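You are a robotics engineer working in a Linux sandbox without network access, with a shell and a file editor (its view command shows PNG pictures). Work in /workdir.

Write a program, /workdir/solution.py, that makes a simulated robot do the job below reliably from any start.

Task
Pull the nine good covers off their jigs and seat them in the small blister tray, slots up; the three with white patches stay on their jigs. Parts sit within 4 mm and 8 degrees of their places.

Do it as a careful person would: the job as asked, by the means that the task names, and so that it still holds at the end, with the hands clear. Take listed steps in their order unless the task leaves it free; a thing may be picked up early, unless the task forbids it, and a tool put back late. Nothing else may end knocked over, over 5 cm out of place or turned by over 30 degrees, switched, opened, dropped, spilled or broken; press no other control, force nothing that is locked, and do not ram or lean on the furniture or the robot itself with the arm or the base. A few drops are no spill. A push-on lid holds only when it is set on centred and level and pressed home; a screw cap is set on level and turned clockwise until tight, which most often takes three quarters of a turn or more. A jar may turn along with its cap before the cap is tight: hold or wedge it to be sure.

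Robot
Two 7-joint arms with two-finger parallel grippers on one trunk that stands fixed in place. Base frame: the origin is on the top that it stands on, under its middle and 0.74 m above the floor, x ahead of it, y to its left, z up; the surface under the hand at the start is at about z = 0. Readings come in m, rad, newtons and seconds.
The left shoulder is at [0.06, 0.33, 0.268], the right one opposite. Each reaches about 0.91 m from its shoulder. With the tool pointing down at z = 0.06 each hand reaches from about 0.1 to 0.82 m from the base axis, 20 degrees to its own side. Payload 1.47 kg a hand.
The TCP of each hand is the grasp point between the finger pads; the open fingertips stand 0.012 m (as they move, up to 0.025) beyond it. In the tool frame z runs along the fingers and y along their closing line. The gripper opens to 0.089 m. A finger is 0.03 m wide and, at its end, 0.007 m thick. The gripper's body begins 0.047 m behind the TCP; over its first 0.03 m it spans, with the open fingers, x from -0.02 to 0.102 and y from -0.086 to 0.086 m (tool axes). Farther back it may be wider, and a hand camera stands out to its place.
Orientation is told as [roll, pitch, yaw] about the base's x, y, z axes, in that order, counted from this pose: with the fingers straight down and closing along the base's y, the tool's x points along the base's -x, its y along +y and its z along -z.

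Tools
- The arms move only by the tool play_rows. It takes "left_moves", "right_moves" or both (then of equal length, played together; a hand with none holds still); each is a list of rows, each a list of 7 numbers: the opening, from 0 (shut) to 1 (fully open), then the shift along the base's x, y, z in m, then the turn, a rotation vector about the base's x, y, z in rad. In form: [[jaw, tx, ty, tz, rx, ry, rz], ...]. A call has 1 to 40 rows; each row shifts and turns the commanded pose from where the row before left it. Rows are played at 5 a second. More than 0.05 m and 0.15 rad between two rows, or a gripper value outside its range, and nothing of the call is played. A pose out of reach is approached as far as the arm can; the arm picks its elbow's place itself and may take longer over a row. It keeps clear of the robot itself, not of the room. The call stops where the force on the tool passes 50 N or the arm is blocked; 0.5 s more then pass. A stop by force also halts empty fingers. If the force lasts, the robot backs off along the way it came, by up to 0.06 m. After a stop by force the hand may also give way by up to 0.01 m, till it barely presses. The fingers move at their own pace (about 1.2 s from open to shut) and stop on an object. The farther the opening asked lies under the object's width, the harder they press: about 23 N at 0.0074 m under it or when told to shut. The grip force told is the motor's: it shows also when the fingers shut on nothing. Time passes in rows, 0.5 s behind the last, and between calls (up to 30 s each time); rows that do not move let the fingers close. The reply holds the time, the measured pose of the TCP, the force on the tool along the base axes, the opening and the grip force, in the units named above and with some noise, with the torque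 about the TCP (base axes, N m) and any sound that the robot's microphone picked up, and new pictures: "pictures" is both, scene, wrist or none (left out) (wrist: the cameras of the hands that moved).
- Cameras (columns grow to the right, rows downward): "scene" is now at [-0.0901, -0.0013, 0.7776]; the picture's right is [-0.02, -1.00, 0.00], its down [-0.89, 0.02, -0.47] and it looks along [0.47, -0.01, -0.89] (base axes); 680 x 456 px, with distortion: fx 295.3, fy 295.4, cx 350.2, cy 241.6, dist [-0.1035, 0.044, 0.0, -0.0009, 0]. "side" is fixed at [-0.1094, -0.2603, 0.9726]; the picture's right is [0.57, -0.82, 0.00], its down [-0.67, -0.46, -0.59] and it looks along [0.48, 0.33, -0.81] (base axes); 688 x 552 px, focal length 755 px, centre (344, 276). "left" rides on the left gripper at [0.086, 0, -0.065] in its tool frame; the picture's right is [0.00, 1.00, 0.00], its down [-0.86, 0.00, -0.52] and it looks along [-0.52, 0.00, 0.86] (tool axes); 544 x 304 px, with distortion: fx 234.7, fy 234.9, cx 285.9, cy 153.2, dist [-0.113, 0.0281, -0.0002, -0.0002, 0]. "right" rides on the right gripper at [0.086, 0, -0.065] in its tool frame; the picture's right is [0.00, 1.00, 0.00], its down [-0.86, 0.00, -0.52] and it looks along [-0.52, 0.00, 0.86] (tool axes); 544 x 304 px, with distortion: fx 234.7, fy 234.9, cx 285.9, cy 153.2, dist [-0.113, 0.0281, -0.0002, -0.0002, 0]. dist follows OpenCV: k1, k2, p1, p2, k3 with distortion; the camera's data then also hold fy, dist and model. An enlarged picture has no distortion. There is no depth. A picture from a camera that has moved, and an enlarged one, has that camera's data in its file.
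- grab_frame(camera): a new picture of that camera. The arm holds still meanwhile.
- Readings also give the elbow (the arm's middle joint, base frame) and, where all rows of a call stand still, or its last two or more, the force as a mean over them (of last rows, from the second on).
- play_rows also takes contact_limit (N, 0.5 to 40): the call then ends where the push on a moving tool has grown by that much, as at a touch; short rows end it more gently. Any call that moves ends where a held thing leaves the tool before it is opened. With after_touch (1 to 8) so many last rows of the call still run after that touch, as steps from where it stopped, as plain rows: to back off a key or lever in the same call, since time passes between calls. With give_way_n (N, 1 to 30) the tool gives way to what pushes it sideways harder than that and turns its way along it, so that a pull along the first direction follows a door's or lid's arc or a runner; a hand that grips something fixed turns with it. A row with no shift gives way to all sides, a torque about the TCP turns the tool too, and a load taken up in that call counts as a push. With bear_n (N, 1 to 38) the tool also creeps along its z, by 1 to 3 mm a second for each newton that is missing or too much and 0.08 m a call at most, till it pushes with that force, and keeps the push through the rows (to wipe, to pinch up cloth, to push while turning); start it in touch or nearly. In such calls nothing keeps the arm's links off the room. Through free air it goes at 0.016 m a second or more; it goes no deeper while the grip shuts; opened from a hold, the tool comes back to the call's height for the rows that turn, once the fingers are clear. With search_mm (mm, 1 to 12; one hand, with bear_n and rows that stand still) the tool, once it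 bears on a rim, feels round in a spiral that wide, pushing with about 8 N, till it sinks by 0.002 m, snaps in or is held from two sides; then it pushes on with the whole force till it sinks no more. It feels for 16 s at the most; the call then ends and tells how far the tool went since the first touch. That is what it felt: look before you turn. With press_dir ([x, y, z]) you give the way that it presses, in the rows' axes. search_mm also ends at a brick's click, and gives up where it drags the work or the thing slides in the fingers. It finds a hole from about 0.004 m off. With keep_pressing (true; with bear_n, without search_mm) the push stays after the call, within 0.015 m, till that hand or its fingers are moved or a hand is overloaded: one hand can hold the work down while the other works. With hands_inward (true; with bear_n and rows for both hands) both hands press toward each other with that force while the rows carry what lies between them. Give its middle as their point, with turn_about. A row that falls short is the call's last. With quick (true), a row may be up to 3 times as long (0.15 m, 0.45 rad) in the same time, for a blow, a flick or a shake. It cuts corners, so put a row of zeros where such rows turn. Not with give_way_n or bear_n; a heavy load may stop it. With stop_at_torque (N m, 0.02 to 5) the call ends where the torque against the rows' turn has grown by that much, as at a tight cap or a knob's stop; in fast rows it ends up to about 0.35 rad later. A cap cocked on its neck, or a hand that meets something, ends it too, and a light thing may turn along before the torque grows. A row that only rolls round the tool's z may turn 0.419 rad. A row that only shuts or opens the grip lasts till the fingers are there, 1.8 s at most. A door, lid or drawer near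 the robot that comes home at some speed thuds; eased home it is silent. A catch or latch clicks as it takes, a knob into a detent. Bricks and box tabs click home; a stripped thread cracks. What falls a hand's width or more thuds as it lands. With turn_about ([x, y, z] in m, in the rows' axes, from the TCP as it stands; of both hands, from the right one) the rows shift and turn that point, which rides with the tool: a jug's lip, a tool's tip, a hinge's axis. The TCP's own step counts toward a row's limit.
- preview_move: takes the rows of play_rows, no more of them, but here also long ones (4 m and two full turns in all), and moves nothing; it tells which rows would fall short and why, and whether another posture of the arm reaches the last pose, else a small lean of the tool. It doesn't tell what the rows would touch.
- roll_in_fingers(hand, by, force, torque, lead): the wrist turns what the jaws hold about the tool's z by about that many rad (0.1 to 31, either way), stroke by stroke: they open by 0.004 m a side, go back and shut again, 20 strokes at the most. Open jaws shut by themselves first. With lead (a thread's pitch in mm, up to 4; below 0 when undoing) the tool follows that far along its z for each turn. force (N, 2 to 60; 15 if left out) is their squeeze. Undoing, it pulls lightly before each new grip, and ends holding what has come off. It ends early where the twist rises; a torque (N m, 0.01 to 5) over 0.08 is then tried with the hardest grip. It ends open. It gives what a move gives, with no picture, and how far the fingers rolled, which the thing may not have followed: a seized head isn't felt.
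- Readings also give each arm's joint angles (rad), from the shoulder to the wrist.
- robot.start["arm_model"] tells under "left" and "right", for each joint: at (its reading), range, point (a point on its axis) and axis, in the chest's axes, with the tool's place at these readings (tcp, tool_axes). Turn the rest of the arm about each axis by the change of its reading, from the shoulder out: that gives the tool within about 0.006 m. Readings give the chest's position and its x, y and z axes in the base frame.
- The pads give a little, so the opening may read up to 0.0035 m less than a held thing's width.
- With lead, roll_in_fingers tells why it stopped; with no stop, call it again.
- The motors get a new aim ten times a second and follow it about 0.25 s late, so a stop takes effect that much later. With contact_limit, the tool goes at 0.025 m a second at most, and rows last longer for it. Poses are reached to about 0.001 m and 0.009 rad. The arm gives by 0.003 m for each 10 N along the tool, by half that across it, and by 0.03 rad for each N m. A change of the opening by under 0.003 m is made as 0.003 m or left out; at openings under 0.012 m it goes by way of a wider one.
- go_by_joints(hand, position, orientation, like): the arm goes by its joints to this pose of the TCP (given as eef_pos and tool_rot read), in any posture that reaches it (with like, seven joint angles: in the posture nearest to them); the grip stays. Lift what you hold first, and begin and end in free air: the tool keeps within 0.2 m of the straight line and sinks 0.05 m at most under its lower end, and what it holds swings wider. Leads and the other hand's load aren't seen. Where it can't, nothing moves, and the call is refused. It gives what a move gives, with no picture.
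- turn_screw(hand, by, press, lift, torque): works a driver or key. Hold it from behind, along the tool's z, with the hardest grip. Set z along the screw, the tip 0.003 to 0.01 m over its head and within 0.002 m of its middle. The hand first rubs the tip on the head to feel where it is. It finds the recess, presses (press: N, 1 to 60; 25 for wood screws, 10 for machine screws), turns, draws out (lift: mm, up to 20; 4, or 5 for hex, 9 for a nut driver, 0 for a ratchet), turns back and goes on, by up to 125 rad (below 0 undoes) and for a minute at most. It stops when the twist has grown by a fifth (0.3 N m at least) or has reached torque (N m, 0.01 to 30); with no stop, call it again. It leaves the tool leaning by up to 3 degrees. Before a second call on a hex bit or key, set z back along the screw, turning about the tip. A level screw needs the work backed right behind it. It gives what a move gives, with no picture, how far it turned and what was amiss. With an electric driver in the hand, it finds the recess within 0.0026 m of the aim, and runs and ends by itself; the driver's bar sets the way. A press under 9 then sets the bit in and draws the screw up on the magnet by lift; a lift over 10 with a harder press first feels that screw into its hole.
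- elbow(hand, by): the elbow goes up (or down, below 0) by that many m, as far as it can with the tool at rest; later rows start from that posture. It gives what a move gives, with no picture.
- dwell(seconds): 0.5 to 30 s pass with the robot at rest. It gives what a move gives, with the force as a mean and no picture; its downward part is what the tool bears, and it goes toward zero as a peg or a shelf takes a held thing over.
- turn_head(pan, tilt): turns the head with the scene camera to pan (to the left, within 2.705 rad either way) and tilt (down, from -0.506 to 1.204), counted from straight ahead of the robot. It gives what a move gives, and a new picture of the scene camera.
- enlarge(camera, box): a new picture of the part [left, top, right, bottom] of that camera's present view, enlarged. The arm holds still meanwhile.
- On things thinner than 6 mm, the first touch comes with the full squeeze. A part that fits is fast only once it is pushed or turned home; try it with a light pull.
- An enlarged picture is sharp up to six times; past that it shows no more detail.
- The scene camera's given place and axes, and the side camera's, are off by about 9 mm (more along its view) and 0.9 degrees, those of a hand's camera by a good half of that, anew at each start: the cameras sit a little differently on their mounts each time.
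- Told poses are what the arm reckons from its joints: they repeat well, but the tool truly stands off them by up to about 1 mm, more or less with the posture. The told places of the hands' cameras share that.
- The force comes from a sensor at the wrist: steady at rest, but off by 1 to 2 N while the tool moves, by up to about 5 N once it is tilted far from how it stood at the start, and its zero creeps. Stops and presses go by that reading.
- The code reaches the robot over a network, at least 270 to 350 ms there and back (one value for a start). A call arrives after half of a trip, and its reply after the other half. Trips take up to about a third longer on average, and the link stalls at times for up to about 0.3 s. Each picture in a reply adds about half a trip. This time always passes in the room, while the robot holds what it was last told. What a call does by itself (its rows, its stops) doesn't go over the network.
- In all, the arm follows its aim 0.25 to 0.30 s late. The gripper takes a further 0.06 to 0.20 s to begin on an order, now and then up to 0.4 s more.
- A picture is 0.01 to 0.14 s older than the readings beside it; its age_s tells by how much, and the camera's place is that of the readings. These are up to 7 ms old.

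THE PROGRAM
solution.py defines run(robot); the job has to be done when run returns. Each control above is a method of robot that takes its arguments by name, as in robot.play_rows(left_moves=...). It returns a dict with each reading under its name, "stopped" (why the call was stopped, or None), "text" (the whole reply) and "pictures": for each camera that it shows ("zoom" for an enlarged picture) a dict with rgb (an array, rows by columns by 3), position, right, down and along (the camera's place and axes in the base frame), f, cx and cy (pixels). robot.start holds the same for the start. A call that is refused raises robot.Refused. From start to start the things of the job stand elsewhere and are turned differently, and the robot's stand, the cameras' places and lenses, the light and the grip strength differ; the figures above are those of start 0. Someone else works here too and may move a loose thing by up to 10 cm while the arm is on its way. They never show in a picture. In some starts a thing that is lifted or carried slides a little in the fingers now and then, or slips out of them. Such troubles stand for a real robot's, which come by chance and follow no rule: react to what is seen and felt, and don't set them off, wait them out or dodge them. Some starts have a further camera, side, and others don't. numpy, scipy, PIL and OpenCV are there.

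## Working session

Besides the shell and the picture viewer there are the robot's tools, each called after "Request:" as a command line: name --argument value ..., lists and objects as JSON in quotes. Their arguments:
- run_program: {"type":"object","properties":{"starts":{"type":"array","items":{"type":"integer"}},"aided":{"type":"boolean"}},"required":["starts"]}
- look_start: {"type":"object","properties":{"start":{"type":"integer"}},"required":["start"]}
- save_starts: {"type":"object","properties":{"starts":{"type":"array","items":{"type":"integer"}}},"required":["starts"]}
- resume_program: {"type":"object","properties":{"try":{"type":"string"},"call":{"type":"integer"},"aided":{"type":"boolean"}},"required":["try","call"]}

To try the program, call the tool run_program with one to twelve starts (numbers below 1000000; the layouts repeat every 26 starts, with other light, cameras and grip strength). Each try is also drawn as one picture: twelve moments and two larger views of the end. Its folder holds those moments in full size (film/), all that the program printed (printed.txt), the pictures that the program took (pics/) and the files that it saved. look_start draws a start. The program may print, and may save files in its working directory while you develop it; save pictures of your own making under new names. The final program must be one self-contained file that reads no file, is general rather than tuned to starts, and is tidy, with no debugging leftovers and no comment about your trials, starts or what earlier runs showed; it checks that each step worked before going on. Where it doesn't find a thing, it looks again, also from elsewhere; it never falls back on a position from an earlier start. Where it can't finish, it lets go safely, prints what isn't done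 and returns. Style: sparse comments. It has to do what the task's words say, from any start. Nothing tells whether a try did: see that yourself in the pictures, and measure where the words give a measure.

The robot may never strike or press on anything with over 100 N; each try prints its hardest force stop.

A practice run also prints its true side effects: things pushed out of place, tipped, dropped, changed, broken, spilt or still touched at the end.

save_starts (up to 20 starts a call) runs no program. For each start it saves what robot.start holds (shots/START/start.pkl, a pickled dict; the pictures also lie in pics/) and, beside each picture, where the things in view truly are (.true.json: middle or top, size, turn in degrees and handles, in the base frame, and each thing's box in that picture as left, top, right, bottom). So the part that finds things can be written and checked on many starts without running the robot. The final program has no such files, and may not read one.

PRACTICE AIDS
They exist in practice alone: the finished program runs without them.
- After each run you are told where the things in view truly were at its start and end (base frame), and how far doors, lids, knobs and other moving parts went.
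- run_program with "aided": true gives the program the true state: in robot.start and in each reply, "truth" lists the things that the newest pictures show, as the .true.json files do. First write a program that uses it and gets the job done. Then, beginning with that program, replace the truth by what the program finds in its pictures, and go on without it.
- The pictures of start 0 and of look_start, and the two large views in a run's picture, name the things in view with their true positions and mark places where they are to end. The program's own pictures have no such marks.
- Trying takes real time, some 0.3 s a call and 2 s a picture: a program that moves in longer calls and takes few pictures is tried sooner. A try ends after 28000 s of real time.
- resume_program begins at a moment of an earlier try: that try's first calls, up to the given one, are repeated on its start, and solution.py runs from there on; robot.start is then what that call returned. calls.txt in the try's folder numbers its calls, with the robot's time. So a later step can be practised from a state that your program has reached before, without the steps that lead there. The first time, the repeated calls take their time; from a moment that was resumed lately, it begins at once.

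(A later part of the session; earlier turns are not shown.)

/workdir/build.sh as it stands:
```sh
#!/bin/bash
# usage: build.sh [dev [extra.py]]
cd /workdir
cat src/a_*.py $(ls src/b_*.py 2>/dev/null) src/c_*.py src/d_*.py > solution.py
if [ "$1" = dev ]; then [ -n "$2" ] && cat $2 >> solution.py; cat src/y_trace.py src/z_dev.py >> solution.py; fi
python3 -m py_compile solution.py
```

```bash
cd /workdir && sed -n 280,520p src/d_job.py
```

```text
            if index < len(stops) - 1 or len(yaws) < 4 or np.ptp(yaws) < 1.2:
                continue
            poses, sightings = group_sightings(views, JIG_TOP, [] if first else room.jigs)
            if not first:
                poses, sightings = room.jigs, [s for s in sightings if s[1] < len(room.jigs)]
            mount, top, poses, errors = adjust(views, poses, sightings, None if first else self.top)
            sound = [s for s, error in zip(sightings, errors) if error < 1.2]
            whites = [[white for _, k, _, white in sound if k == i] for i in range(len(poses))]
            found = [i for i in range(len(poses)) if len(whites[i]) > 1]
            if len(sound) > 0.8 * len(sightings) and (len(found) >= COVERS or not first):
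                break
        if not found:
            raise Unfinished(f"the {arm.name} hand's camera did not see the covers")
        arm.mount = mount
        if first:
            found = sorted(found, key=lambda i: -len(whites[i]))[:COVERS]
            room.set_jigs(poses[found])
            self.top = top
            good = sorted(found, key=lambda i: np.median(whites[i]))[:GOOD]
            self.waiting = [dict(pose=poses[i], top=top, tries=0) for i in good if np.median(whites[i]) < 0.25]

    def locate_tray(self):
        """Measures the tray from above, and searches for it where it is not at its last place."""
        arm = self.arm
        for attempt in range(6):
            if self.tray is None or attempt % 2 == 0 < attempt:
                self.travel(self.hub(0.3, 0.06 * (attempt - 2)))
                self.accept_tray(*search_tray(self.scene()))
            if self.tray is None:
                continue
            poses = [hand_pose(self.tray[:2] - back * heading(yaw), TRAVEL, yaw, pitch)
                     for back, pitch in ((0.0, 0.35), (0.04, 0.2), (0.07, 0.0), (-0.03, 0.5))
                     for yaw in arm.yaws(self.tray)]
            if not any(self.travel(pose, look=True) for pose in poses):
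                continue
            view = arm.view()
            tray, (ends, sides) = fit_tray(view, self.tray)
            if ends < 0.06 or sides < 0.15:
                self.accept_tray(*search_tray(view))
                tray, (ends, sides) = fit_tray(view, self.tray)
            if ends >= 0.06 and sides >= 0.15:
                near, self.tray = apart(tray, self.tray) < 0.03 and apart(tray, arm.pose) < 0.09, tray
                if near:
                    return view
        raise Trouble("the tray was not found")

    def accept_tray(self, score, tray):
        if score > 0.3:
            if self.tray is not None:
                tray[2] = self.tray[2] + half_turn(tray[2] - self.tray[2])
            self.tray = tray

    # -------- getting about

    def hub(self, z=TRAVEL, along=0.0):
        """A pose over the middle of the plate, well away from the robot and the walls."""
        return hand_pose(placed((along, 0), self.room.plate), z, self.arm.easy_yaw)

    def route(self, goal, *onward):
        """A way to the goal above the jigs from which the onward poses can be reached too."""
        arm = self.arm
        up = [raised(arm.pose, TRAVEL)] if arm.pose[2] < TRAVEL - 0.005 else []
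        last = [raised(goal, TRAVEL), goal] if goal[2] < TRAVEL else [goal]
        for via in ([], [self.hub(max(TRAVEL, goal[2]))]):
            if arm.reaches(*up, *via, *last, *onward):
                return up + via + last
        return None

    def travel(self, goal, *onward, look=False):
        path = self.route(goal, *onward)
        if path is not None:
            with contextlib.suppress(FellShort):
                self.arm.move(*path, look=look)
                return True
        return False

    def ease_posture(self):
        """Keeps the elbow from straying sideways, where it could meet a wall."""
        arm, room = self.arm, self.room
        if max(abs(arm.joints[2]), abs(arm.joints[4])) > 0.5:
            cramped = room.inside_mat(arm.pose) < 0.14 or room.off_robot(arm.pose[:2]) < 0.09
            if self.travel(self.hub(0.3) if cramped else hand_pose(arm.pose, max(arm.pose[2], 0.27), arm.pose[3])):
                arm.straighten()

    def park(self, arm):
        """Takes a hand out of the way, to a place that is still over the mat."""
        work = np.array([(0.3, 0.0, 0.0), *self.room.jigs] + ([] if self.tray is None else [self.tray]))[:, :2]
        spots = arm.shoulder + 0.3 * heading(arm.side * np.radians(np.arange(-40, 41, 10))).T
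        up = hand_pose(arm.pose, max(PARKED, arm.pose[2]), arm.pose[3])
        for xy in sorted(spots, key=lambda xy: -np.linalg.norm(work - xy, axis=1).min()):
            goal = hand_pose(xy, PARKED, arm.bearing(xy) + arm.side * (np.pi + (2.6 if arm.joints[6] > 1 else -2.6)))
            if self.room.inside_mat(xy) > 0.11 and arm.reaches(up, goal):
                arm.move(up, goal, step=0.03)
                return
        arm.move(up)

    def change_arm(self):
        self.park(self.arm)
        self.arm, self.other = self.other, self.arm
        self.ease_posture()
        if self.arm.mount is None:
            self.calibrate()

    # -------- sharing out the work

    def empty_pockets(self):
        return [k for k in range(len(POCKETS)) if k not in self.filled]

    def share(self, tray, margin=0.0):
        """For each waiting cover, the arm that can take it to a pocket: the working arm as far as possible, or None."""
        empty = self.empty_pockets()
        cost = np.full((len(self.waiting), len(empty)), 100)
        for rank, arm in ((1, self.other), (0, self.arm)):
            if arm.mount is not None:
                covers = [self.room.suits(arm, cover["pose"], cover["top"]) for cover in self.waiting]
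                pockets = [self.room.suits(arm, pocket_pose(tray, k), margin=margin) for k in empty]
                cost[np.outer(covers, pockets)] = rank
        arms = [None] * len(self.waiting)
        for i, j in zip(*linear_sum_assignment(cost)):
            arms[i] = {0: self.arm, 1: self.other}.get(cost[i, j])
        return arms

    def next_cover(self):
        arms = self.share(self.tray)
        untried = self.other.mount is None and not self.filled
        if None in arms and untried and not self.find_slide(self.better_places(), self.empty_pockets()):
            self.change_arm()
            self.locate_tray()
        elif None in arms and self.slide_tray(self.better_places()):
            pass
        elif self.arm in arms:
            covers = [cover for cover, arm in zip(self.waiting, arms) if arm is self.arm]
            self.pull_cover(min(covers, key=lambda cover: (cover["tries"], apart(cover["pose"], self.tray))))
        elif self.other in arms or self.other.mount is None:
            self.change_arm()
            self.locate_tray()
        else:
            raise Unfinished("the remaining covers or pockets are out of reach")

    # -------- taking a cover

    def pick(self, pose, top, opening=PICK_OPENING, above=ABOVE_BACK):
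        """Grips the upright cover at this pose; None if the hand cannot get there."""
        arm = self.arm
        self.ease_posture()
        arm.set_opening(opening)
        for yaw in arm.yaws(pose):
            grip = hand_pose(pose, top + above, yaw)
            if (top > 0.1 or self.room.off_jigs(pose[:2], yaw) > 0.004) and self.travel(
                    raised(grip, grip[2] + 0.045), grip, look=True):
                break
        else:
            arm.unreached.append(pose)
            return None
        back = back_near(arm.view(), pose, top, 0.015)
        if back is not None:
            grip = hand_pose(back["pose"], grip[2], yaw + half_turn(back["pose"][2] - yaw))
        elif not shows_cover(arm.view(), pose, top):
            return False
        arm.move(raised(grip, grip[2] + 0.022))
        arm.settle(raised(grip, grip[2] + 0.022))
        if not (arm.touch_down(grip, 0.005, 4) and arm.close(WIDTH)):
            arm.open(opening)
            arm.move(raised(arm.pose, grip[2] + 0.045), step=0.012, look=True)
            return False
        self.held, self.askew, self.misses = np.array([0, 0, top - arm.pose[2], 0, 0, 0]), False, 0
        return True

    def pull_cover(self, cover):
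        arm, pose, top = self.arm, cover["pose"], cover["top"]
        gripped = self.pick(pose, top)
        if gripped is None:
            return
        cover["tries"] += 1
        if gripped:
            try:
                arm.move(raised(arm.pose, arm.pose[2] + 0.034), step=0.006)
            except Dropped:
                arm.open(PICK_OPENING)
                arm.move(raised(arm.pose, top + 0.05), step=0.012, look=True)
        if arm.holding or not shows_cover(arm.view(), pose, top):
            self.waiting = [other for other in self.waiting if other is not cover]
            self.loose += [] if arm.holding else [pose[:2]]
        elif cover["tries"] % 3 == 0:
            arm.unreached.append(pose)

    # -------- seating it

    def measure_held(self):
        """Measures the cover anew if it has shifted between the fingers."""
        view = self.arm.view(own=True)
        slots = held_slots(view, self.held)
        if slots is not None and np.abs(view.project(posed(SLOTS, self.held)) - slots).max() > 1.5:
            pose = fit_held(view, slots, self.held[4])
            self.held = self.held if pose is None else pose

    def holding_at(self, pose, top, yaw):
        """The hand pose, near this yaw, that has the held cover level at this pose."""
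        hand = hand_pose(pose, top, yaw + half_turn(pose[2] - self.held[5] - yaw), -self.held[4])
        hand[:3] -= attitude(hand).apply(self.held[:3])
        return hand

    def choose_pocket(self):
        """Goes over an empty pocket: one that the other arm cannot fill, or first a handle to slide the tray by."""
        arm, poses = self.arm, {k: pocket_pose(self.tray, k) for k in self.empty_pockets()}
        usable = self.handles(poses)
        shared = [k for k in poses if self.other.mount is not None and self.room.suits(self.other, poses[k])]
        if self.filled or len({*usable, *shared}) == len(poses):
            usable.sort(key=lambda k: (k in shared, k))
        for k in sorted(usable, key=lambda k: self.pocket_misses[k] // len(NUDGES)):
            for yaw in arm.yaws(poses[k]):
                seat = self.holding_at(poses[k], SEAT_TOP, yaw)
                if self.room.off_jigs(seat[:2], seat[3]) > 0.005 and self.travel(
                        raised(seat, seat[2] + HEIGHT + 0.018), seat, look=True):
                    return k, seat
            arm.unreached.append(poses[k])
        return None, None

    def confirm_tray(self):
        """Checks, and refines, the tray's pose from close above it; None if too little of its rim shows."""
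        tray, found = fit_tray(self.arm.view(), self.tray, 0.004)
        if found[1] < 0.035:
            return None
        below = turned(self.arm.pose[:2] - self.tray[:2], -self.tray[2])
        shift = turned(placed(below, tray) - self.arm.pose[:2], -tray[2]) * (found[0] > 0.1, 1)
        turn = (tray[2] - self.tray[2]) * (found[1] > 0.08)
        if np.abs(shift).max() > 0.003 + 0.001 * self.misses or abs(turn) > 0.025 + 0.005 * self.misses:
            return False
        yaw = self.tray[2] + turn / 2
        self.tray = np.r_[self.arm.pose[:2] + turned(shift - below, yaw), yaw]
        return True

    def sits_in_pocket(self, k):
        """Whether both ends of the held cover are down inside pocket k."""
        self.measure_held()
        feet = posed(np.array([(-0.031, 0, -HEIGHT), (0.031, 0, -HEIGHT)]), self.held)
        feet = self.arm.rot.apply(feet) + self.arm.pose[:3]
        return (TRAY_FLOOR - 0.003 < feet[:, 2].mean() and feet[:, 2].max() < TRAY_RIM - 0.0025
                and apart(feet.mean(0), pocket_pose(self.tray, k)) < 0.004)

    def seat_cover(self):
```

```bash
cd /workdir && cat src/c_arm.py; cat src/b_cover.py
```

```text
# ---------------------------------------------------------------- arms

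class Trouble(Exception):
    """A step did not work out."""


class Dropped(Trouble):
    """The held cover has left the fingers."""


class FellShort(Trouble):
    """The arm's own build kept it from a pose."""


class Unfinished(Exception):
    """The job cannot be carried on."""


def attitude(pose):
    return Rot.from_euler("xyz", [0, pose[4], pose[3]])


def hand_pose(xy, z, yaw, pitch=0.0):
    return np.array([xy[0], xy[1], z, yaw, pitch], float)


def raised(pose, z):
    return hand_pose(pose, z, pose[3], pose[4])


def carried(points, pose):
    return attitude(pose).apply(points) + pose[:3]


def backed_off(pose):
    return np.r_[carried((0, 0, 0.06), pose), pose[3:]]


def looking_at(target, yaw, pitch, distance):
    """The hand pose that puts the target in the middle of its camera's picture."""
    along = np.array([np.sin(CAMERA_TILT), 0, -np.cos(CAMERA_TILT)])
    pose = np.r_[target, yaw, pitch]
    pose[:3] -= attitude(pose).apply(CAMERA_AT + distance * along)
    return pose


class Arm:
    FULL_OPENING = 0.089

    def __init__(self, robot, name):
        self.robot, self.name = robot, name
        self.shoulder = np.array(robot.start["arm_model"][name]["point"][0][:2])
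        self.side, self.easy_yaw = SIDE[name], SIDE[name] * np.pi / 2
        self.jaw, self.holding, self.mount, self.unreached = 1.0, False, None, []
        self.note(robot.start)
        told = View(robot.start["pictures"][name])
        self.camera = self.rot.inv().apply(np.r_[[told.at - self.pose[:3]], told.axes.T])

    def bearing(self, xy):
        return np.arctan2(xy[1] - self.shoulder[1], xy[0] - self.shoulder[0])

    def twist(self, xy, yaw):
        """The angle that the last joint has with the hand here."""
        return self.side * (yaw - self.bearing(xy)) - np.pi

    def note(self, reply):
        """Takes over the readings; the yaw counts whole turns of the wrist too."""
        position, (roll, pitch, yaw) = reply[self.name + "_eef_pos"], reply[self.name + "_tool_rot"]
        self.joints, self.opening = reply[self.name + "_joint angles"], reply[self.name + "_opening"]
        self.rot = Rot.from_euler("xyz", [roll, pitch, yaw])
        yaw += self.side * 2 * np.pi * np.round((self.joints[6] - self.twist(position, yaw)) / (2 * np.pi))
        self.pose = np.r_[position, yaw, pitch]
        self.picture = reply.get("pictures", {}).get(self.name)

    def yaws(self, pose, period=np.pi):
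        """The yaws in which the hand lines up with this pose on the table, the easiest first."""
        options = pose[2] % period + period * np.arange(-8, 8)
        return sorted(options[np.abs(self.twist(pose, options)) < 2.8], key=lambda yaw: abs(yaw - self.easy_yaw))

    def straighten(self):
        """Brings the elbow back over the line from the shoulder to the hand."""
        like = [-self.side * self.bearing(self.pose), -0.3, 0, 2.1, 0, 1.35, self.twist(self.pose, self.pose[3])]
        position, orientation = self.pose[:3].tolist(), self.rot.as_euler("xyz").tolist()
        with contextlib.suppress(self.robot.Refused):
            self.note(self.robot.go_by_joints(hand=self.name, position=position, orientation=orientation,
                                              like=[float(angle) for angle in like]))

    def _rows(self, path, step, turn):
        rows, last, rot = [], self.pose, self.rot
        for goal in path:
            count = int(max(np.linalg.norm((goal - last)[:3]) / step, np.linalg.norm((goal - last)[3:]) / turn)) + 1
            for pose in np.linspace(last, goal, count + 1)[1:]:
                row = [self.jaw, *(pose - last)[:3], *(attitude(pose) * rot.inv()).as_rotvec()]
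                rows.append(([float(value) for value in row], pose))
                last, rot = pose, attitude(pose)
        return rows

    def reaches(self, *path):
        rows = [row for row, _ in self._rows(path, 0.4, 0.8)]
        try:
            return "fall short" not in self.robot.preview_move(**{self.name + "_moves": rows})["text"]
        except self.robot.Refused:
            return False

    def _play(self, rows, **options):
        reply = self.robot.play_rows(**{self.name + "_moves": rows}, **options)
        self.note(reply)
        return reply

    def _rest(self, count=1):
        return [[self.jaw] + [0.0] * 6] * count

    def move(self, *path, step=0.035, look=False, touch=None):
        """Follows the path. With `touch` (N) a contact may end it, and then the result is True."""
        rows, options = self._rows(path, step, 0.12), {"contact_limit": touch} if touch else {}
        while rows:
            batch, rows = rows[:38], rows[38:]
            final = look and not rows
            reply = self._play([row for row, _ in batch] + self._rest(int(final)),
                               pictures="wrist" if final else "none", **options)
            if self.holding and (reply["stopped"] or self.opening < 0.018):
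                self.check_hold(bool(reply["stopped"]) and not touch)
            if reply["stopped"] and touch:
                return True
            if reply["stopped"]:
                trouble = FellShort if "robot's body" in reply["stopped"] else Trouble
                raise trouble(f"the {self.name} arm was {reply['stopped']}")
        if np.linalg.norm((self.pose - path[-1])[:3]) > 0.012 or abs(self.pose[3] - path[-1][3]) > 0.1:
            raise FellShort(f"the {self.name} hand fell short of its aim")
        return False

    def touch_down(self, goal, step, force, enough=0.002):
        """Goes gently to the goal, and once more if a touch ends that early; True if it got near enough."""
        for _ in range(2):
            if not self.move(goal, step=step, touch=force) or np.linalg.norm((self.pose - goal)[:3]) < enough:
                return True
        return False

    def check_hold(self, wait):
        if wait:
            self._play(self._rest(3), pictures="none")
        if self.opening < 0.018:
            self.open(WIDTH + 0.004)
            raise Dropped("a cover slipped from the fingers")

    def settle(self, goal):
        """Takes out what is left of the error after a move."""
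        for _ in range(2):
            if apart(self.pose, goal) > 0.001 or abs(self.pose[3] - goal[3]) > 0.015:
                self.move((self.pose + 3 * goal) / 4)

    def set_opening(self, opening):
        self.jaw = float(np.clip(opening / self.FULL_OPENING, 0, 1))

    def open(self, opening):
        self.holding = False
        self.set_opening(opening)
        self._play(self._rest(2), pictures="none")

    def close(self, width, slack=0.005):
        """Shuts the fingers; True if they hold something of about that width."""
        self.jaw = 0.0
        self._play(self._rest(2), pictures="none")
        self.holding = max(width - slack, 0.018) < self.opening < width + 0.005
        return self.holding

    def view(self, own=False):
        """What the hand's camera sees now, in the base frame or in the hand's own."""
        if self.picture is None:
            self.picture = self.robot.grab_frame(camera=self.name)["pictures"][self.name]
        at, right, down, along = self.camera if own else self.rot.apply(self.camera)
        picture = dict(self.picture, position=at if own else at + self.pose[:3], right=right, down=down, along=along)
        return View(picture, np.zeros(6) if self.mount is None else self.mount)


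# ---------------------------------------------------------------- covers, by their shape

def cover_ends(curl_in=0.0052, curl_along=0.0044, foot=0.0056):
    """Points on the outside of a cover's curled ends, about the middle of its back."""
    around, curl = np.meshgrid(np.linspace(0, np.pi / 2, 12), np.linspace(0, np.pi / 2, 7))
    x, inset = LENGTH / 2 - curl_along * (1 - np.sin(curl)), curl_in * (1 - np.cos(curl))
    cos, sin = np.abs(np.cos(around)), np.sin(around)
    back = [x, (WIDTH / 2 - inset) * cos ** 0.81, (ARCH - inset) * sin ** 0.81 - ARCH]
    feet = [np.minimum(x, LENGTH / 2 - foot * (1 - sin)), WIDTH / 2 - inset, foot * (1 - cos) - HEIGHT]
    quarter = np.concatenate([np.stack(part, -1).reshape(-1, 3) for part in (back, feet)])
    return np.concatenate([quarter * (i, j, 1) for i in (-1, 1) for j in (-1, 1)])


def cover_shell(slices=12, wall=0.002):
    """Points all over a cover's orange outside, about its centre, and their normals scaled by area."""
    around = np.linspace(0, np.pi / 2, 5)
    half = np.r_[[(WIDTH / 2 - wall, -HEIGHT)],
                 [(WIDTH / 2, z) for z in np.linspace(-HEIGHT, -ARCH, 4, endpoint=False)],
                 np.c_[WIDTH / 2 * np.cos(around) ** 0.81, ARCH * (np.sin(around) ** 0.81 - 1)]]
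    profile = np.r_[half, half[-2::-1] * (-1, 1)] + (0, HEIGHT / 2)
    strips, step = list(zip((profile[1:] + profile[:-1]) / 2, np.diff(profile, axis=0))), (LENGTH - wall) / slices
    shell = [(step * (k - (slices - 1) / 2), *at, 0, dz * step, -dy * step)
             for k in range(slices) for at, (dy, dz) in strips]
    shell += [(end * LENGTH / 2, *(0.88 * at), end * 2 * wall * np.hypot(*run), 0, 0)
              for end in (-1, 1) for at, run in strips]
    return np.hsplit(np.array(shell), 2)


ENDS, (SHELL, SHELL_NORMALS) = cover_ends(), cover_shell()
SLOTS = slot_points(np.zeros(3), 0.0)
COMPASS = heading(np.radians(np.arange(0, 360, 7.5))).T


def turn_of(pose):
    """The rotation of a cover at the pose (x, y, z, roll, pitch, yaw)."""
    return Rot.from_euler("xyz", pose[..., 3:])


def posed(points, pose):
    return turn_of(pose).apply(points) + pose[:3]


def orangeness(view):
    rgb = view.smooth(0.6)
    return np.clip((rgb[..., 0] / rgb[..., 1] - 1.2) / 0.7 + 0.5, 0, 1)


def held_slots(view, pose):
    """Pixels of the held cover's two slots, in a view in the hand's frame."""
    xs, ys = np.arange(-0.04, 0.04, 0.0002), np.arange(-0.0065, 0.0065, 0.0002)
    grid = at_height(plane_grid(xs, ys), pose[2])
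    red, green = (view.sample(view.smooth(0.5)[..., k], grid, 1.0) for k in (0, 1))
    dark = uniform_filter(1 - red / grey_closing(red, (21, 1)), (5, 27))
    warm = minimum_filter(uniform_filter(red / green, (9, 45)), (41, 1)) > 1.08
    peaks = grid[(dark == maximum_filter(dark, (31, 131))) & (dark > 0.14) & warm & (np.abs(ys) < 0.004)]
    pairs = [(a, b) for a, b in itertools.combinations(peaks, 2) if 0.018 < b[0] - a[0] < 0.04]
    pair = min(pairs, key=lambda pair: abs(pair[0][0] + pair[1][0] - 2 * pose[0]), default=None)
    return pair and view.project(pair)


def fit_held(view, slots, pitch):
    """The pose between the fingers that has these slots and the clearest outline; None if none is clear."""
    orange, rays = orangeness(view), view.rays(slots)

    def by_slots(tilt, stretch):
        depths = np.linalg.solve(rays[:, ::2].T * (-1, 1), (SLOT_GAP + stretch) * heading(-tilt))
        return np.r_[view.at + depths @ rays / 2, 0, tilt, 0]

    def cost(pose):
        pixels = view.project(posed(np.r_[SLOTS, ENDS], pose))
        rim = pixels[(pixels @ COMPASS.T).argmax(0)]
        inner, outer = (map_coordinates(orange, (rim + k * COMPASS).T[::-1], order=1) for k in (-1.2, 1.2))
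        return np.sum(outer - inner) + 0.3 * np.sum((pixels[:2] - slots) ** 2) + 15 * abs(pose[4] - pitch)

    guesses = itertools.product(pitch + np.arange(-0.45, 0.45, 0.015), (-0.0007, 0, 0.0007))
    pose = min(itertools.starmap(by_slots, guesses), key=cost)
    steps = np.diag([0.001, 0.0005, 0.001, 0, 0.015, 0])[[0, 1, 2, 4]]
    fit = minimize(lambda x: cost(pose + x @ steps), np.zeros(4), method="Nelder-Mead",
                   options=dict(initial_simplex=np.eye(5, 4), maxfev=150))
    return pose + fit.x @ steps if fit.fun < -8 else None


class Sight:
    """A view as evidence of loose covers: 1 where it is orange, -1 where not, 0 where it cannot tell."""

    def __init__(self, view, known):
        self.view = view
        shown = (view.smooth(1.0).max(-1) > 45).astype(np.float32)
        for pixels in map(view.project, known):
            if (pixels > -1e4).all():
                cv2.fillConvexPoly(shown, cv2.convexHull(pixels.astype(np.int32)), 0)
        self.orange = np.clip(5 * orangeness(view) - 3, -1, 1) * shown
        self.mat = np.any(mat_and_tray(view), 0) * shown

    def weigh(self, poses, near):
        """For each pose of a cover's centre near that point: the evidence for it, and the most there could be."""
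        turns, toward = turn_of(poses).inv().as_matrix(), self.view.at - poses[:, :3]
        toward *= np.sum((self.view.at - near) ** 2) / np.linalg.norm(toward, axis=1, keepdims=True) ** 3
        facing = (SHELL_NORMALS @ turns @ toward[..., None])[..., 0] / (LENGTH * WIDTH)
        points = SHELL @ turns + poses[:, None, :3]
        orange, mat = (self.view.sample(image, points, 0.0) for image in (self.orange, self.mat))
        front, back = np.maximum(facing, 0), np.maximum(-facing, 0)
        return np.array([np.sum(front * orange - 0.5 * back * mat, 1), np.sum(front * np.abs(orange), 1)])


def fit_loose(sights, near):
    """The pose of the centre of a cover that lies anyhow near that point; None if the sights show none."""
    random, fits = np.random.default_rng(0), []
    for roll, pitch in np.radians([(0, 0), (90, 0), (135, 0), (180, 0), (225, 0), (270, 0), (0, 90), (180, 90)]):
        poses = np.array([(*near, roll, pitch, yaw) for yaw in np.arange(0, np.pi, 0.2)])
        for scale in 0.8 ** np.arange(13):
            spread = scale * np.array([0.012, 0.012, 0.012, 0.2, 0.2, 0.25])
            poses = np.r_[poses, np.repeat(poses, 14, 0) + spread * random.standard_normal((14 * len(poses), 6))]
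            poses[:, 2] = np.maximum(poses[:, 2], (turn_of(poses).as_matrix()[:, 2] @ -SHELL.T).max(1))
            evidence, most = sum(sight.weigh(poses, near) for sight in sights)
            order = np.argsort(-evidence)[:8]
            poses, best = poses[order], (evidence[order[0]], most[order[0]])
        fits.append((*best, poses[0]))
    evidence, most, pose = max(fits, key=lambda fit: fit[0])
    return pose if evidence > max(0.3, 0.5 * most) and pose[2] < 0.08 else None
```

```bash
cd /workdir && cat src/a_vision.py; ./build.sh; grep -n "HARNESS\|log.txt\|open(\"" solution.py; wc -l solution.py
```

```text
"""Moves the nine good covers from their jigs into the pockets of the blister tray.

Poses on the table are (x, y, yaw); poses of a hand are (x, y, z, yaw, pitch). A hand's own
frame has z up, y along the closing line, and its camera at -x looking toward +x.
"""
import contextlib
import itertools

import cv2
import numpy as np
from scipy.ndimage import (binary_closing, binary_opening, distance_transform_edt, grey_closing, map_coordinates,
                           maximum_filter, minimum_filter, uniform_filter)
from scipy.optimize import least_squares, linear_sum_assignment, minimize
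from scipy.spatial import cKDTree
from scipy.spatial.transform import Rotation as Rot

LENGTH, WIDTH, HEIGHT, ARCH = 0.072, 0.0245, 0.031, 0.0138
SLOT_GAP = 0.0284
JIG_TOP = 0.139
COVERS, GOOD = 12, 9

TRAY_HALF = np.array([0.127, 0.065])
TRAY_RIM, TRAY_FLOOR, TRAY_DRAFT = 0.015, 0.004, 0.002
SEAT_TOP = TRAY_FLOOR + HEIGHT
POCKETS = np.array([(0.081 * i, 0.0417 * j) for j in (-1, 0, 1) for i in (-1, 0, 1)])

CAMERA_AT = np.array([-0.086, 0.0, 0.065])
CAMERA_TILT = np.arctan2(0.52, 0.86)
SIDE = {"left": 1, "right": -1}


def heading(yaw):
    return np.array([np.cos(yaw), np.sin(yaw)])


def turned(points, yaw):
    c, s = np.cos(yaw), np.sin(yaw)
    return np.asarray(points, float) @ np.array([[c, s], [-s, c]])


def placed(points, pose):
    return turned(points, pose[2]) + pose[:2]


def half_turn(angle):
    """The angle modulo 180 degrees, nearest to zero."""
    return (angle + np.pi / 2) % np.pi - np.pi / 2


def at_height(points, z):
    points = np.asarray(points, float)
    return np.concatenate([points, np.full(points.shape[:-1] + (1,), z)], -1)


def plane_grid(xs, ys):
    return np.stack(np.meshgrid(xs, ys, indexing="ij"), -1)


def box_grid(low, high, counts=(2, 2, 2)):
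    return np.array(list(itertools.product(*map(np.linspace, low, high, counts))))


def outline(low, high, step=0.008):
    corners = np.array([low, (high[0], low[1]), high, (low[0], high[1])], float)
    return np.concatenate([np.linspace(a, b, int(np.linalg.norm(b - a) / step) + 1, endpoint=False)
                           for a, b in zip(corners, np.roll(corners, -1, 0))])


def apart(a, b):
    return float(np.hypot(a[0] - b[0], a[1] - b[1]))


# ---------------------------------------------------------------- pictures

class View:
    """A picture with its camera; `mount` corrects the told place and axes, in camera axes."""

    def __init__(self, picture, mount=np.zeros(6)):
        self.rgb = np.asarray(picture["rgb"], np.float32)
        self.told_at = np.array(picture["position"], float)
        axes = np.array([picture["right"], picture["down"], picture["along"]], float).T
        self.told_axes = Rot.from_matrix(axes).as_matrix()
        self.f = np.array([picture["f"], picture.get("fy", picture["f"])], float)
        self.c = np.array([picture["cx"], picture["cy"]], float)
        self.dist = np.array(picture.get("dist", np.zeros(5)), float)
        self.mount(mount)

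    def mount(self, mount):
        self.at = self.told_at + self.told_axes @ mount[:3]
        self.axes = self.told_axes @ Rot.from_rotvec(mount[3:]).as_matrix()

    def _distort(self, n):
        k1, k2, p1, p2, k3 = self.dist
        x, y = n[..., 0], n[..., 1]
        r = x * x + y * y
        g = 1 + r * (k1 + r * (k2 + r * k3))
        return np.stack([x * g + 2 * p1 * x * y + p2 * (r + 2 * x * x),
                         y * g + p1 * (r + 2 * y * y) + 2 * p2 * x * y], -1)

    def project(self, points):
        q = (np.asarray(points, float) - self.at) @ self.axes
        n = q[..., :2] / np.maximum(q[..., 2:], 1e-4)
        far = np.linalg.norm(n, axis=-1, keepdims=True) > 2.2
        return np.where(far, -1e4, self._distort(np.clip(n, -3, 3)) * self.f + self.c)

    def rays(self, pixels):
        seen = (np.asarray(pixels, float) - self.c) / self.f
        n = seen.copy()
        for _ in range(12 if self.dist.any() else 0):
            n += seen - self._distort(n)
        return at_height(n, 1.0) @ self.axes.T

    def on_plane(self, pixels, z):
        rays = self.rays(pixels)
        return self.at[:2] + rays[..., :2] * (z - self.at[2]) / np.minimum(rays[..., 2:], -1e-3)

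    def sample(self, image, points, outside=np.nan):
        pixels = self.project(points)
        return map_coordinates(image, [pixels[..., 1], pixels[..., 0]], order=1, cval=outside)

    def smooth(self, sigma):
        return cv2.GaussianBlur(self.rgb, (0, 0), sigma) + 1


def is_orange(rgb):
    return (rgb[..., 0] > 1.3 * rgb[..., 1]) & (rgb[..., 0] > 1.35 * rgb[..., 2]) & (rgb[..., 0] > 60)


def is_white(rgb):
    return (rgb.min(-1) > 105) & (rgb.min(-1) > 0.78 * rgb.max(-1))


def mat_colour(rgb):
    green = (rgb[..., 1] > 1.55 * rgb[..., 0]) & (rgb[..., 1] > 1.03 * rgb[..., 2]) & (rgb[..., 1] > 35)
    return np.median(rgb[green], 0) if green.sum() > 200 else np.array([42.0, 95.0, 81.0])


def mat_and_tray(view):
    """Masks of the bare green mat and of the mat as it shows, paler, through the tray."""
    rgb = view.smooth(0.8)
    mat = mat_colour(rgb)
    pale = rgb[..., 0] / rgb[..., 1] * mat[1] / mat[0]
    blue = rgb[..., 2] / rgb[..., 1] * mat[1] / mat[2]
    lit = rgb[..., 1] > 0.45 * mat[1]
    return (lit & (pale < 1.3) & (blue < 1.13),
            lit & (pale >= 1.36) & (pale < 1.95) & (blue < 1.22) & (rgb[..., 1] < 1.9 * mat[1]))


# ---------------------------------------------------------------- covers, by their slots

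def find_slots(view, z):
    """Short dark dashes on a bright ground, measured on the plane at height z."""
    rgb = view.smooth(0.6)
    red = rgb[..., 0]
    size = int(0.004 * view.f[0] / abs(view.at[2] - z)) // 2 * 2 + 5
    ground = cv2.morphologyEx(red, cv2.MORPH_CLOSE, cv2.getStructuringElement(cv2.MORPH_ELLIPSE, (size, size)))
    dark = (1 - red / ground) * (ground > 60)
    count, labels, boxes, _ = cv2.connectedComponentsWithStats((dark > 0.13).astype(np.uint8))
    slots = []
    for i in range(1, count):
        x, y, w, h, area = boxes[i]
        if area < 3 or min(x, y, red.shape[1] - x - w, red.shape[0] - y - h) < 3 or max(w, h) > 6 * size:
            continue
        window = np.s_[y - 3:y + h + 3, x - 3:x + w + 3]
        blob = (labels[window] == i).astype(np.uint8)
        near = cv2.dilate(blob, np.ones((3, 3), np.uint8))
        ring = rgb[window][cv2.dilate(blob, np.ones((5, 5), np.uint8)) > near]
        peak, colour = dark[window][blob > 0].max(), np.median(ring, 0)
        if peak < 0.17 or np.percentile(ring[:, 0], 8) < 0.66 * colour[0]:
            continue
        if not (is_orange(colour) or is_white(colour)):
            continue
        weight = np.maximum(dark[window] - 0.2 * peak, 0) * near
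        rows, cols = np.nonzero(weight)
        pixels = np.stack([cols + x - 3, rows + y - 3], 1)
        spread, axes = np.linalg.eigh(np.cov(view.on_plane(pixels, z).T, aweights=weight[rows, cols], bias=True))
        width, length = np.sqrt(12 * np.maximum(spread, 0))
        if 0.004 < length < 0.008 and width < 0.85 * length:
            pixel = np.average(pixels, 0, weight[rows, cols])
            slots.append(dict(pixel=pixel, at=view.on_plane(pixel, z), across=axes[:, 1]))
    return slots


def back_colours(view, pose, z):
    """The shares of orange and of white where the back of a cover at this pose would show."""
    patch = plane_grid(np.linspace(-0.027, 0.027, 19), np.linspace(-0.005, 0.005, 5))
    points = at_height(placed(patch.reshape(-1, 2), pose), z - 0.001)
    rgb = np.stack([view.sample(view.rgb[..., k], points) for k in range(3)], 1)
    seen = max(np.isfinite(rgb[:, 0]).sum(), 1)
    return is_orange(rgb).sum() / seen, is_white(rgb).sum() / seen


def find_backs(view, z, slack=0.004):
    """Upright covers whose backs lie near height z: pose, slot pixels and share of white."""
    backs = []
    for a, b in itertools.combinations(find_slots(view, z), 2):
        span = b["at"] - a["at"]
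        gap = np.linalg.norm(span)
        if abs(gap - SLOT_GAP) > slack or max(abs(span @ a["across"]), abs(span @ b["across"])) > 0.45 * gap:
            continue
        pose = np.r_[(a["at"] + b["at"]) / 2, np.arctan2(span[1], span[0])]
        orange, white = back_colours(view, pose, z)
        if orange + white > 0.75:
            backs.append(dict(pose=pose, pixels=np.array([a["pixel"], b["pixel"]]), gap=gap, white=white))
    return backs


def slot_points(pose, z):
    return at_height(placed([(-SLOT_GAP / 2, 0), (SLOT_GAP / 2, 0)], pose), z)


def group_sightings(views, z, known):
    """Poses of the covers seen in the views (the known ones first) and who saw which."""
    poses, sightings = [np.array(pose) for pose in known], []
    for view in views:
        for back in view.backs:
            pose = np.r_[view.on_plane(back["pixels"], z).mean(0), back["pose"][2]]
            same = [k for k, other in enumerate(poses) if apart(pose, other) < 0.04]
            if not same:
                poses.append(pose)
            k = min(same, key=lambda k: apart(pose, poses[k])) if same else len(poses) - 1
            flip = np.cos(pose[2] - poses[k][2]) < 0
            sightings.append((view, k, back["pixels"][::-1] if flip else back["pixels"], back["white"]))
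    return poses, sightings


def adjust(views, poses, sightings, top=None):
    """Fits the camera's mount to the slots; without `top` also the covers' poses and height."""
    start = np.r_[np.zeros(6), JIG_TOP if top is None else top, np.ravel(poses)]
    free = len(start) if top is None else 6
    leeway = np.r_[[0.02] * 3, [0.04] * 3, 0.03, [0.5, 0.5, 5.0] * len(poses)]

    def misfit(values):
        x = np.r_[values, start[free:]]
        for view in views:
            view.mount(x[:6])
        errors = [view.project(slot_points(x[7 + 3 * k:10 + 3 * k], x[6])) - pixels
                  for view, k, pixels, _ in sightings]
        return np.r_[np.ravel(errors), (x - start) / leeway]

    x = start[:free]
    for scale in (10.0, 0.4):
        x = least_squares(misfit, x, x_scale=0.01, loss="soft_l1", f_scale=scale, max_nfev=60).x
    errors = np.abs(misfit(x)[:4 * len(sightings)]).reshape(-1, 4).max(1)
    x = np.r_[x, start[free:]]
    return x[:6], x[6], x[7:].reshape(-1, 3), errors


# ---------------------------------------------------------------- the tray, by its outline

def search_tray(view, cell=0.003):
    """Best place for the tray anywhere within reach, with a score of up to one."""
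    xs, ys = np.arange(-0.3, 0.75, cell), np.arange(-0.7, 0.7, cell)
    grid = at_height(plane_grid(xs, ys), TRAY_RIM)
    mat, tray = (view.sample(mask.astype(np.float32), grid, 0.0) for mask in mat_and_tray(view))
    steps = np.arange(-56, 57) * cell
    window = plane_grid(steps, steps)
    best = (-1.0, None)
    for yaw in np.radians(np.arange(0, 180, 2.0)):
        beyond = (np.abs(turned(window, -yaw)) - TRAY_HALF).max(-1)
        inner = (beyond < 0) * (1.0 + 2.0 * (beyond > -0.012))
        kernel = inner / inner.sum() - 0.5 * ((beyond > 0) & (beyond < 0.015)) / ((beyond > 0) & (beyond < 0.015)).sum()
        score = cv2.filter2D(tray - mat, -1, kernel.astype(np.float32), borderType=cv2.BORDER_CONSTANT) / 1.5
        i, j = np.unravel_index(score.argmax(), score.shape)
        if score[i, j] > best[0]:
            best = (float(score[i, j]), np.array([xs[i], ys[j], yaw]))
    return best


def rim_response(view, pose, span, step):
    """For each side of the tray: how much each offset from it looks like the rim's outer edge."""
    rgb = view.smooth(0.5)
    mat_rgb = mat_colour(rgb)
    pale = (rgb[..., 0] - rgb[..., 1] * mat_rgb[0] / mat_rgb[1]) / mat_rgb[1]
    mat = mat_and_tray(view)[0].astype(np.float32)
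    clear = ((rgb[..., 1] > 0.6 * mat_rgb[1]) & (rgb[..., 0] < 1.04 * rgb[..., 1])).astype(np.float32)
    offsets = np.arange(-span, span + step / 2, step)
    pixel = abs(view.at[2]) / view.f[0]
    sides = []
    for axis, sign in itertools.product((0, 1), (-1, 1)):
        out, along = np.eye(2)[axis] * sign, np.eye(2)[1 - axis]
        stations = np.arange(0.006 - TRAY_HALF[1 - axis], TRAY_HALF[1 - axis] - 0.005, 0.001)
        edge = stations[:, None, None] * along + (TRAY_HALF[axis] + offsets)[:, None] * out

        def look(image, shift, z=TRAY_RIM):
            return view.sample(image, at_height(placed(edge + shift * out, pose), z))

        def drop(shift, z):
            change = np.nan_to_num(look(pale, shift - 0.8 * pixel, z) - look(pale, shift + 0.8 * pixel, z))
            return np.tanh(np.maximum(uniform_filter(change, (5, 1)), 0) / 0.3)

        lean = (turned(view.at[:2] - pose[:2], -pose[2]) @ out - TRAY_HALF[axis]) / view.at[2]
        wall = max(TRAY_DRAFT + lean * TRAY_RIM, 0)
        valid = np.nan_to_num(look(clear, -0.003) * look(mat, wall + 0.002 + 1.5 * pixel))
        response = drop(0, TRAY_RIM) * valid
        if wall > 0.002:
            response += 0.4 * drop(TRAY_DRAFT, 0.0) * valid
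        sides.append((axis, sign, stations, offsets, response))
    return sides


def fit_tray(view, pose, span=0.012):
    """Refined pose, and the lengths of rim that were found on its ends and on its long sides."""
    pose = np.array(pose, float)
    for span, step in ((span, 0.0004), (0.002, 0.0001)):
        sides = rim_response(view, pose, 2 * span, step)
        shifts = np.arange(-span, span + step / 2, step)
        best = None
        for turn in shifts[::2] / TRAY_HALF[0]:
            scores, found = np.zeros((2, 2, len(shifts)))
            for axis, sign, stations, offsets, response in sides:
                offset = sign * (shifts + (turn if axis else -turn) * stations[:, None])
                columns = np.clip(np.round((offset - offsets[0]) / step).astype(int), 0, len(offsets) - 1)
                values = np.take_along_axis(response, columns, 1)
                scores[axis] += values.sum(0)
                found[axis] += 0.001 * (values > 0.3).sum(0)
            picks = (scores - 200 * np.abs(shifts)).argmax(1)
            total = scores[0, picks[0]] + scores[1, picks[1]]
            if best is None or total > best[0]:
                best = (total, shifts[picks], turn, found[(0, 1), picks])
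        pose = np.r_[placed(best[1], pose), pose[2] + best[2]]
    return pose, best[3]
1451 solution.py
```

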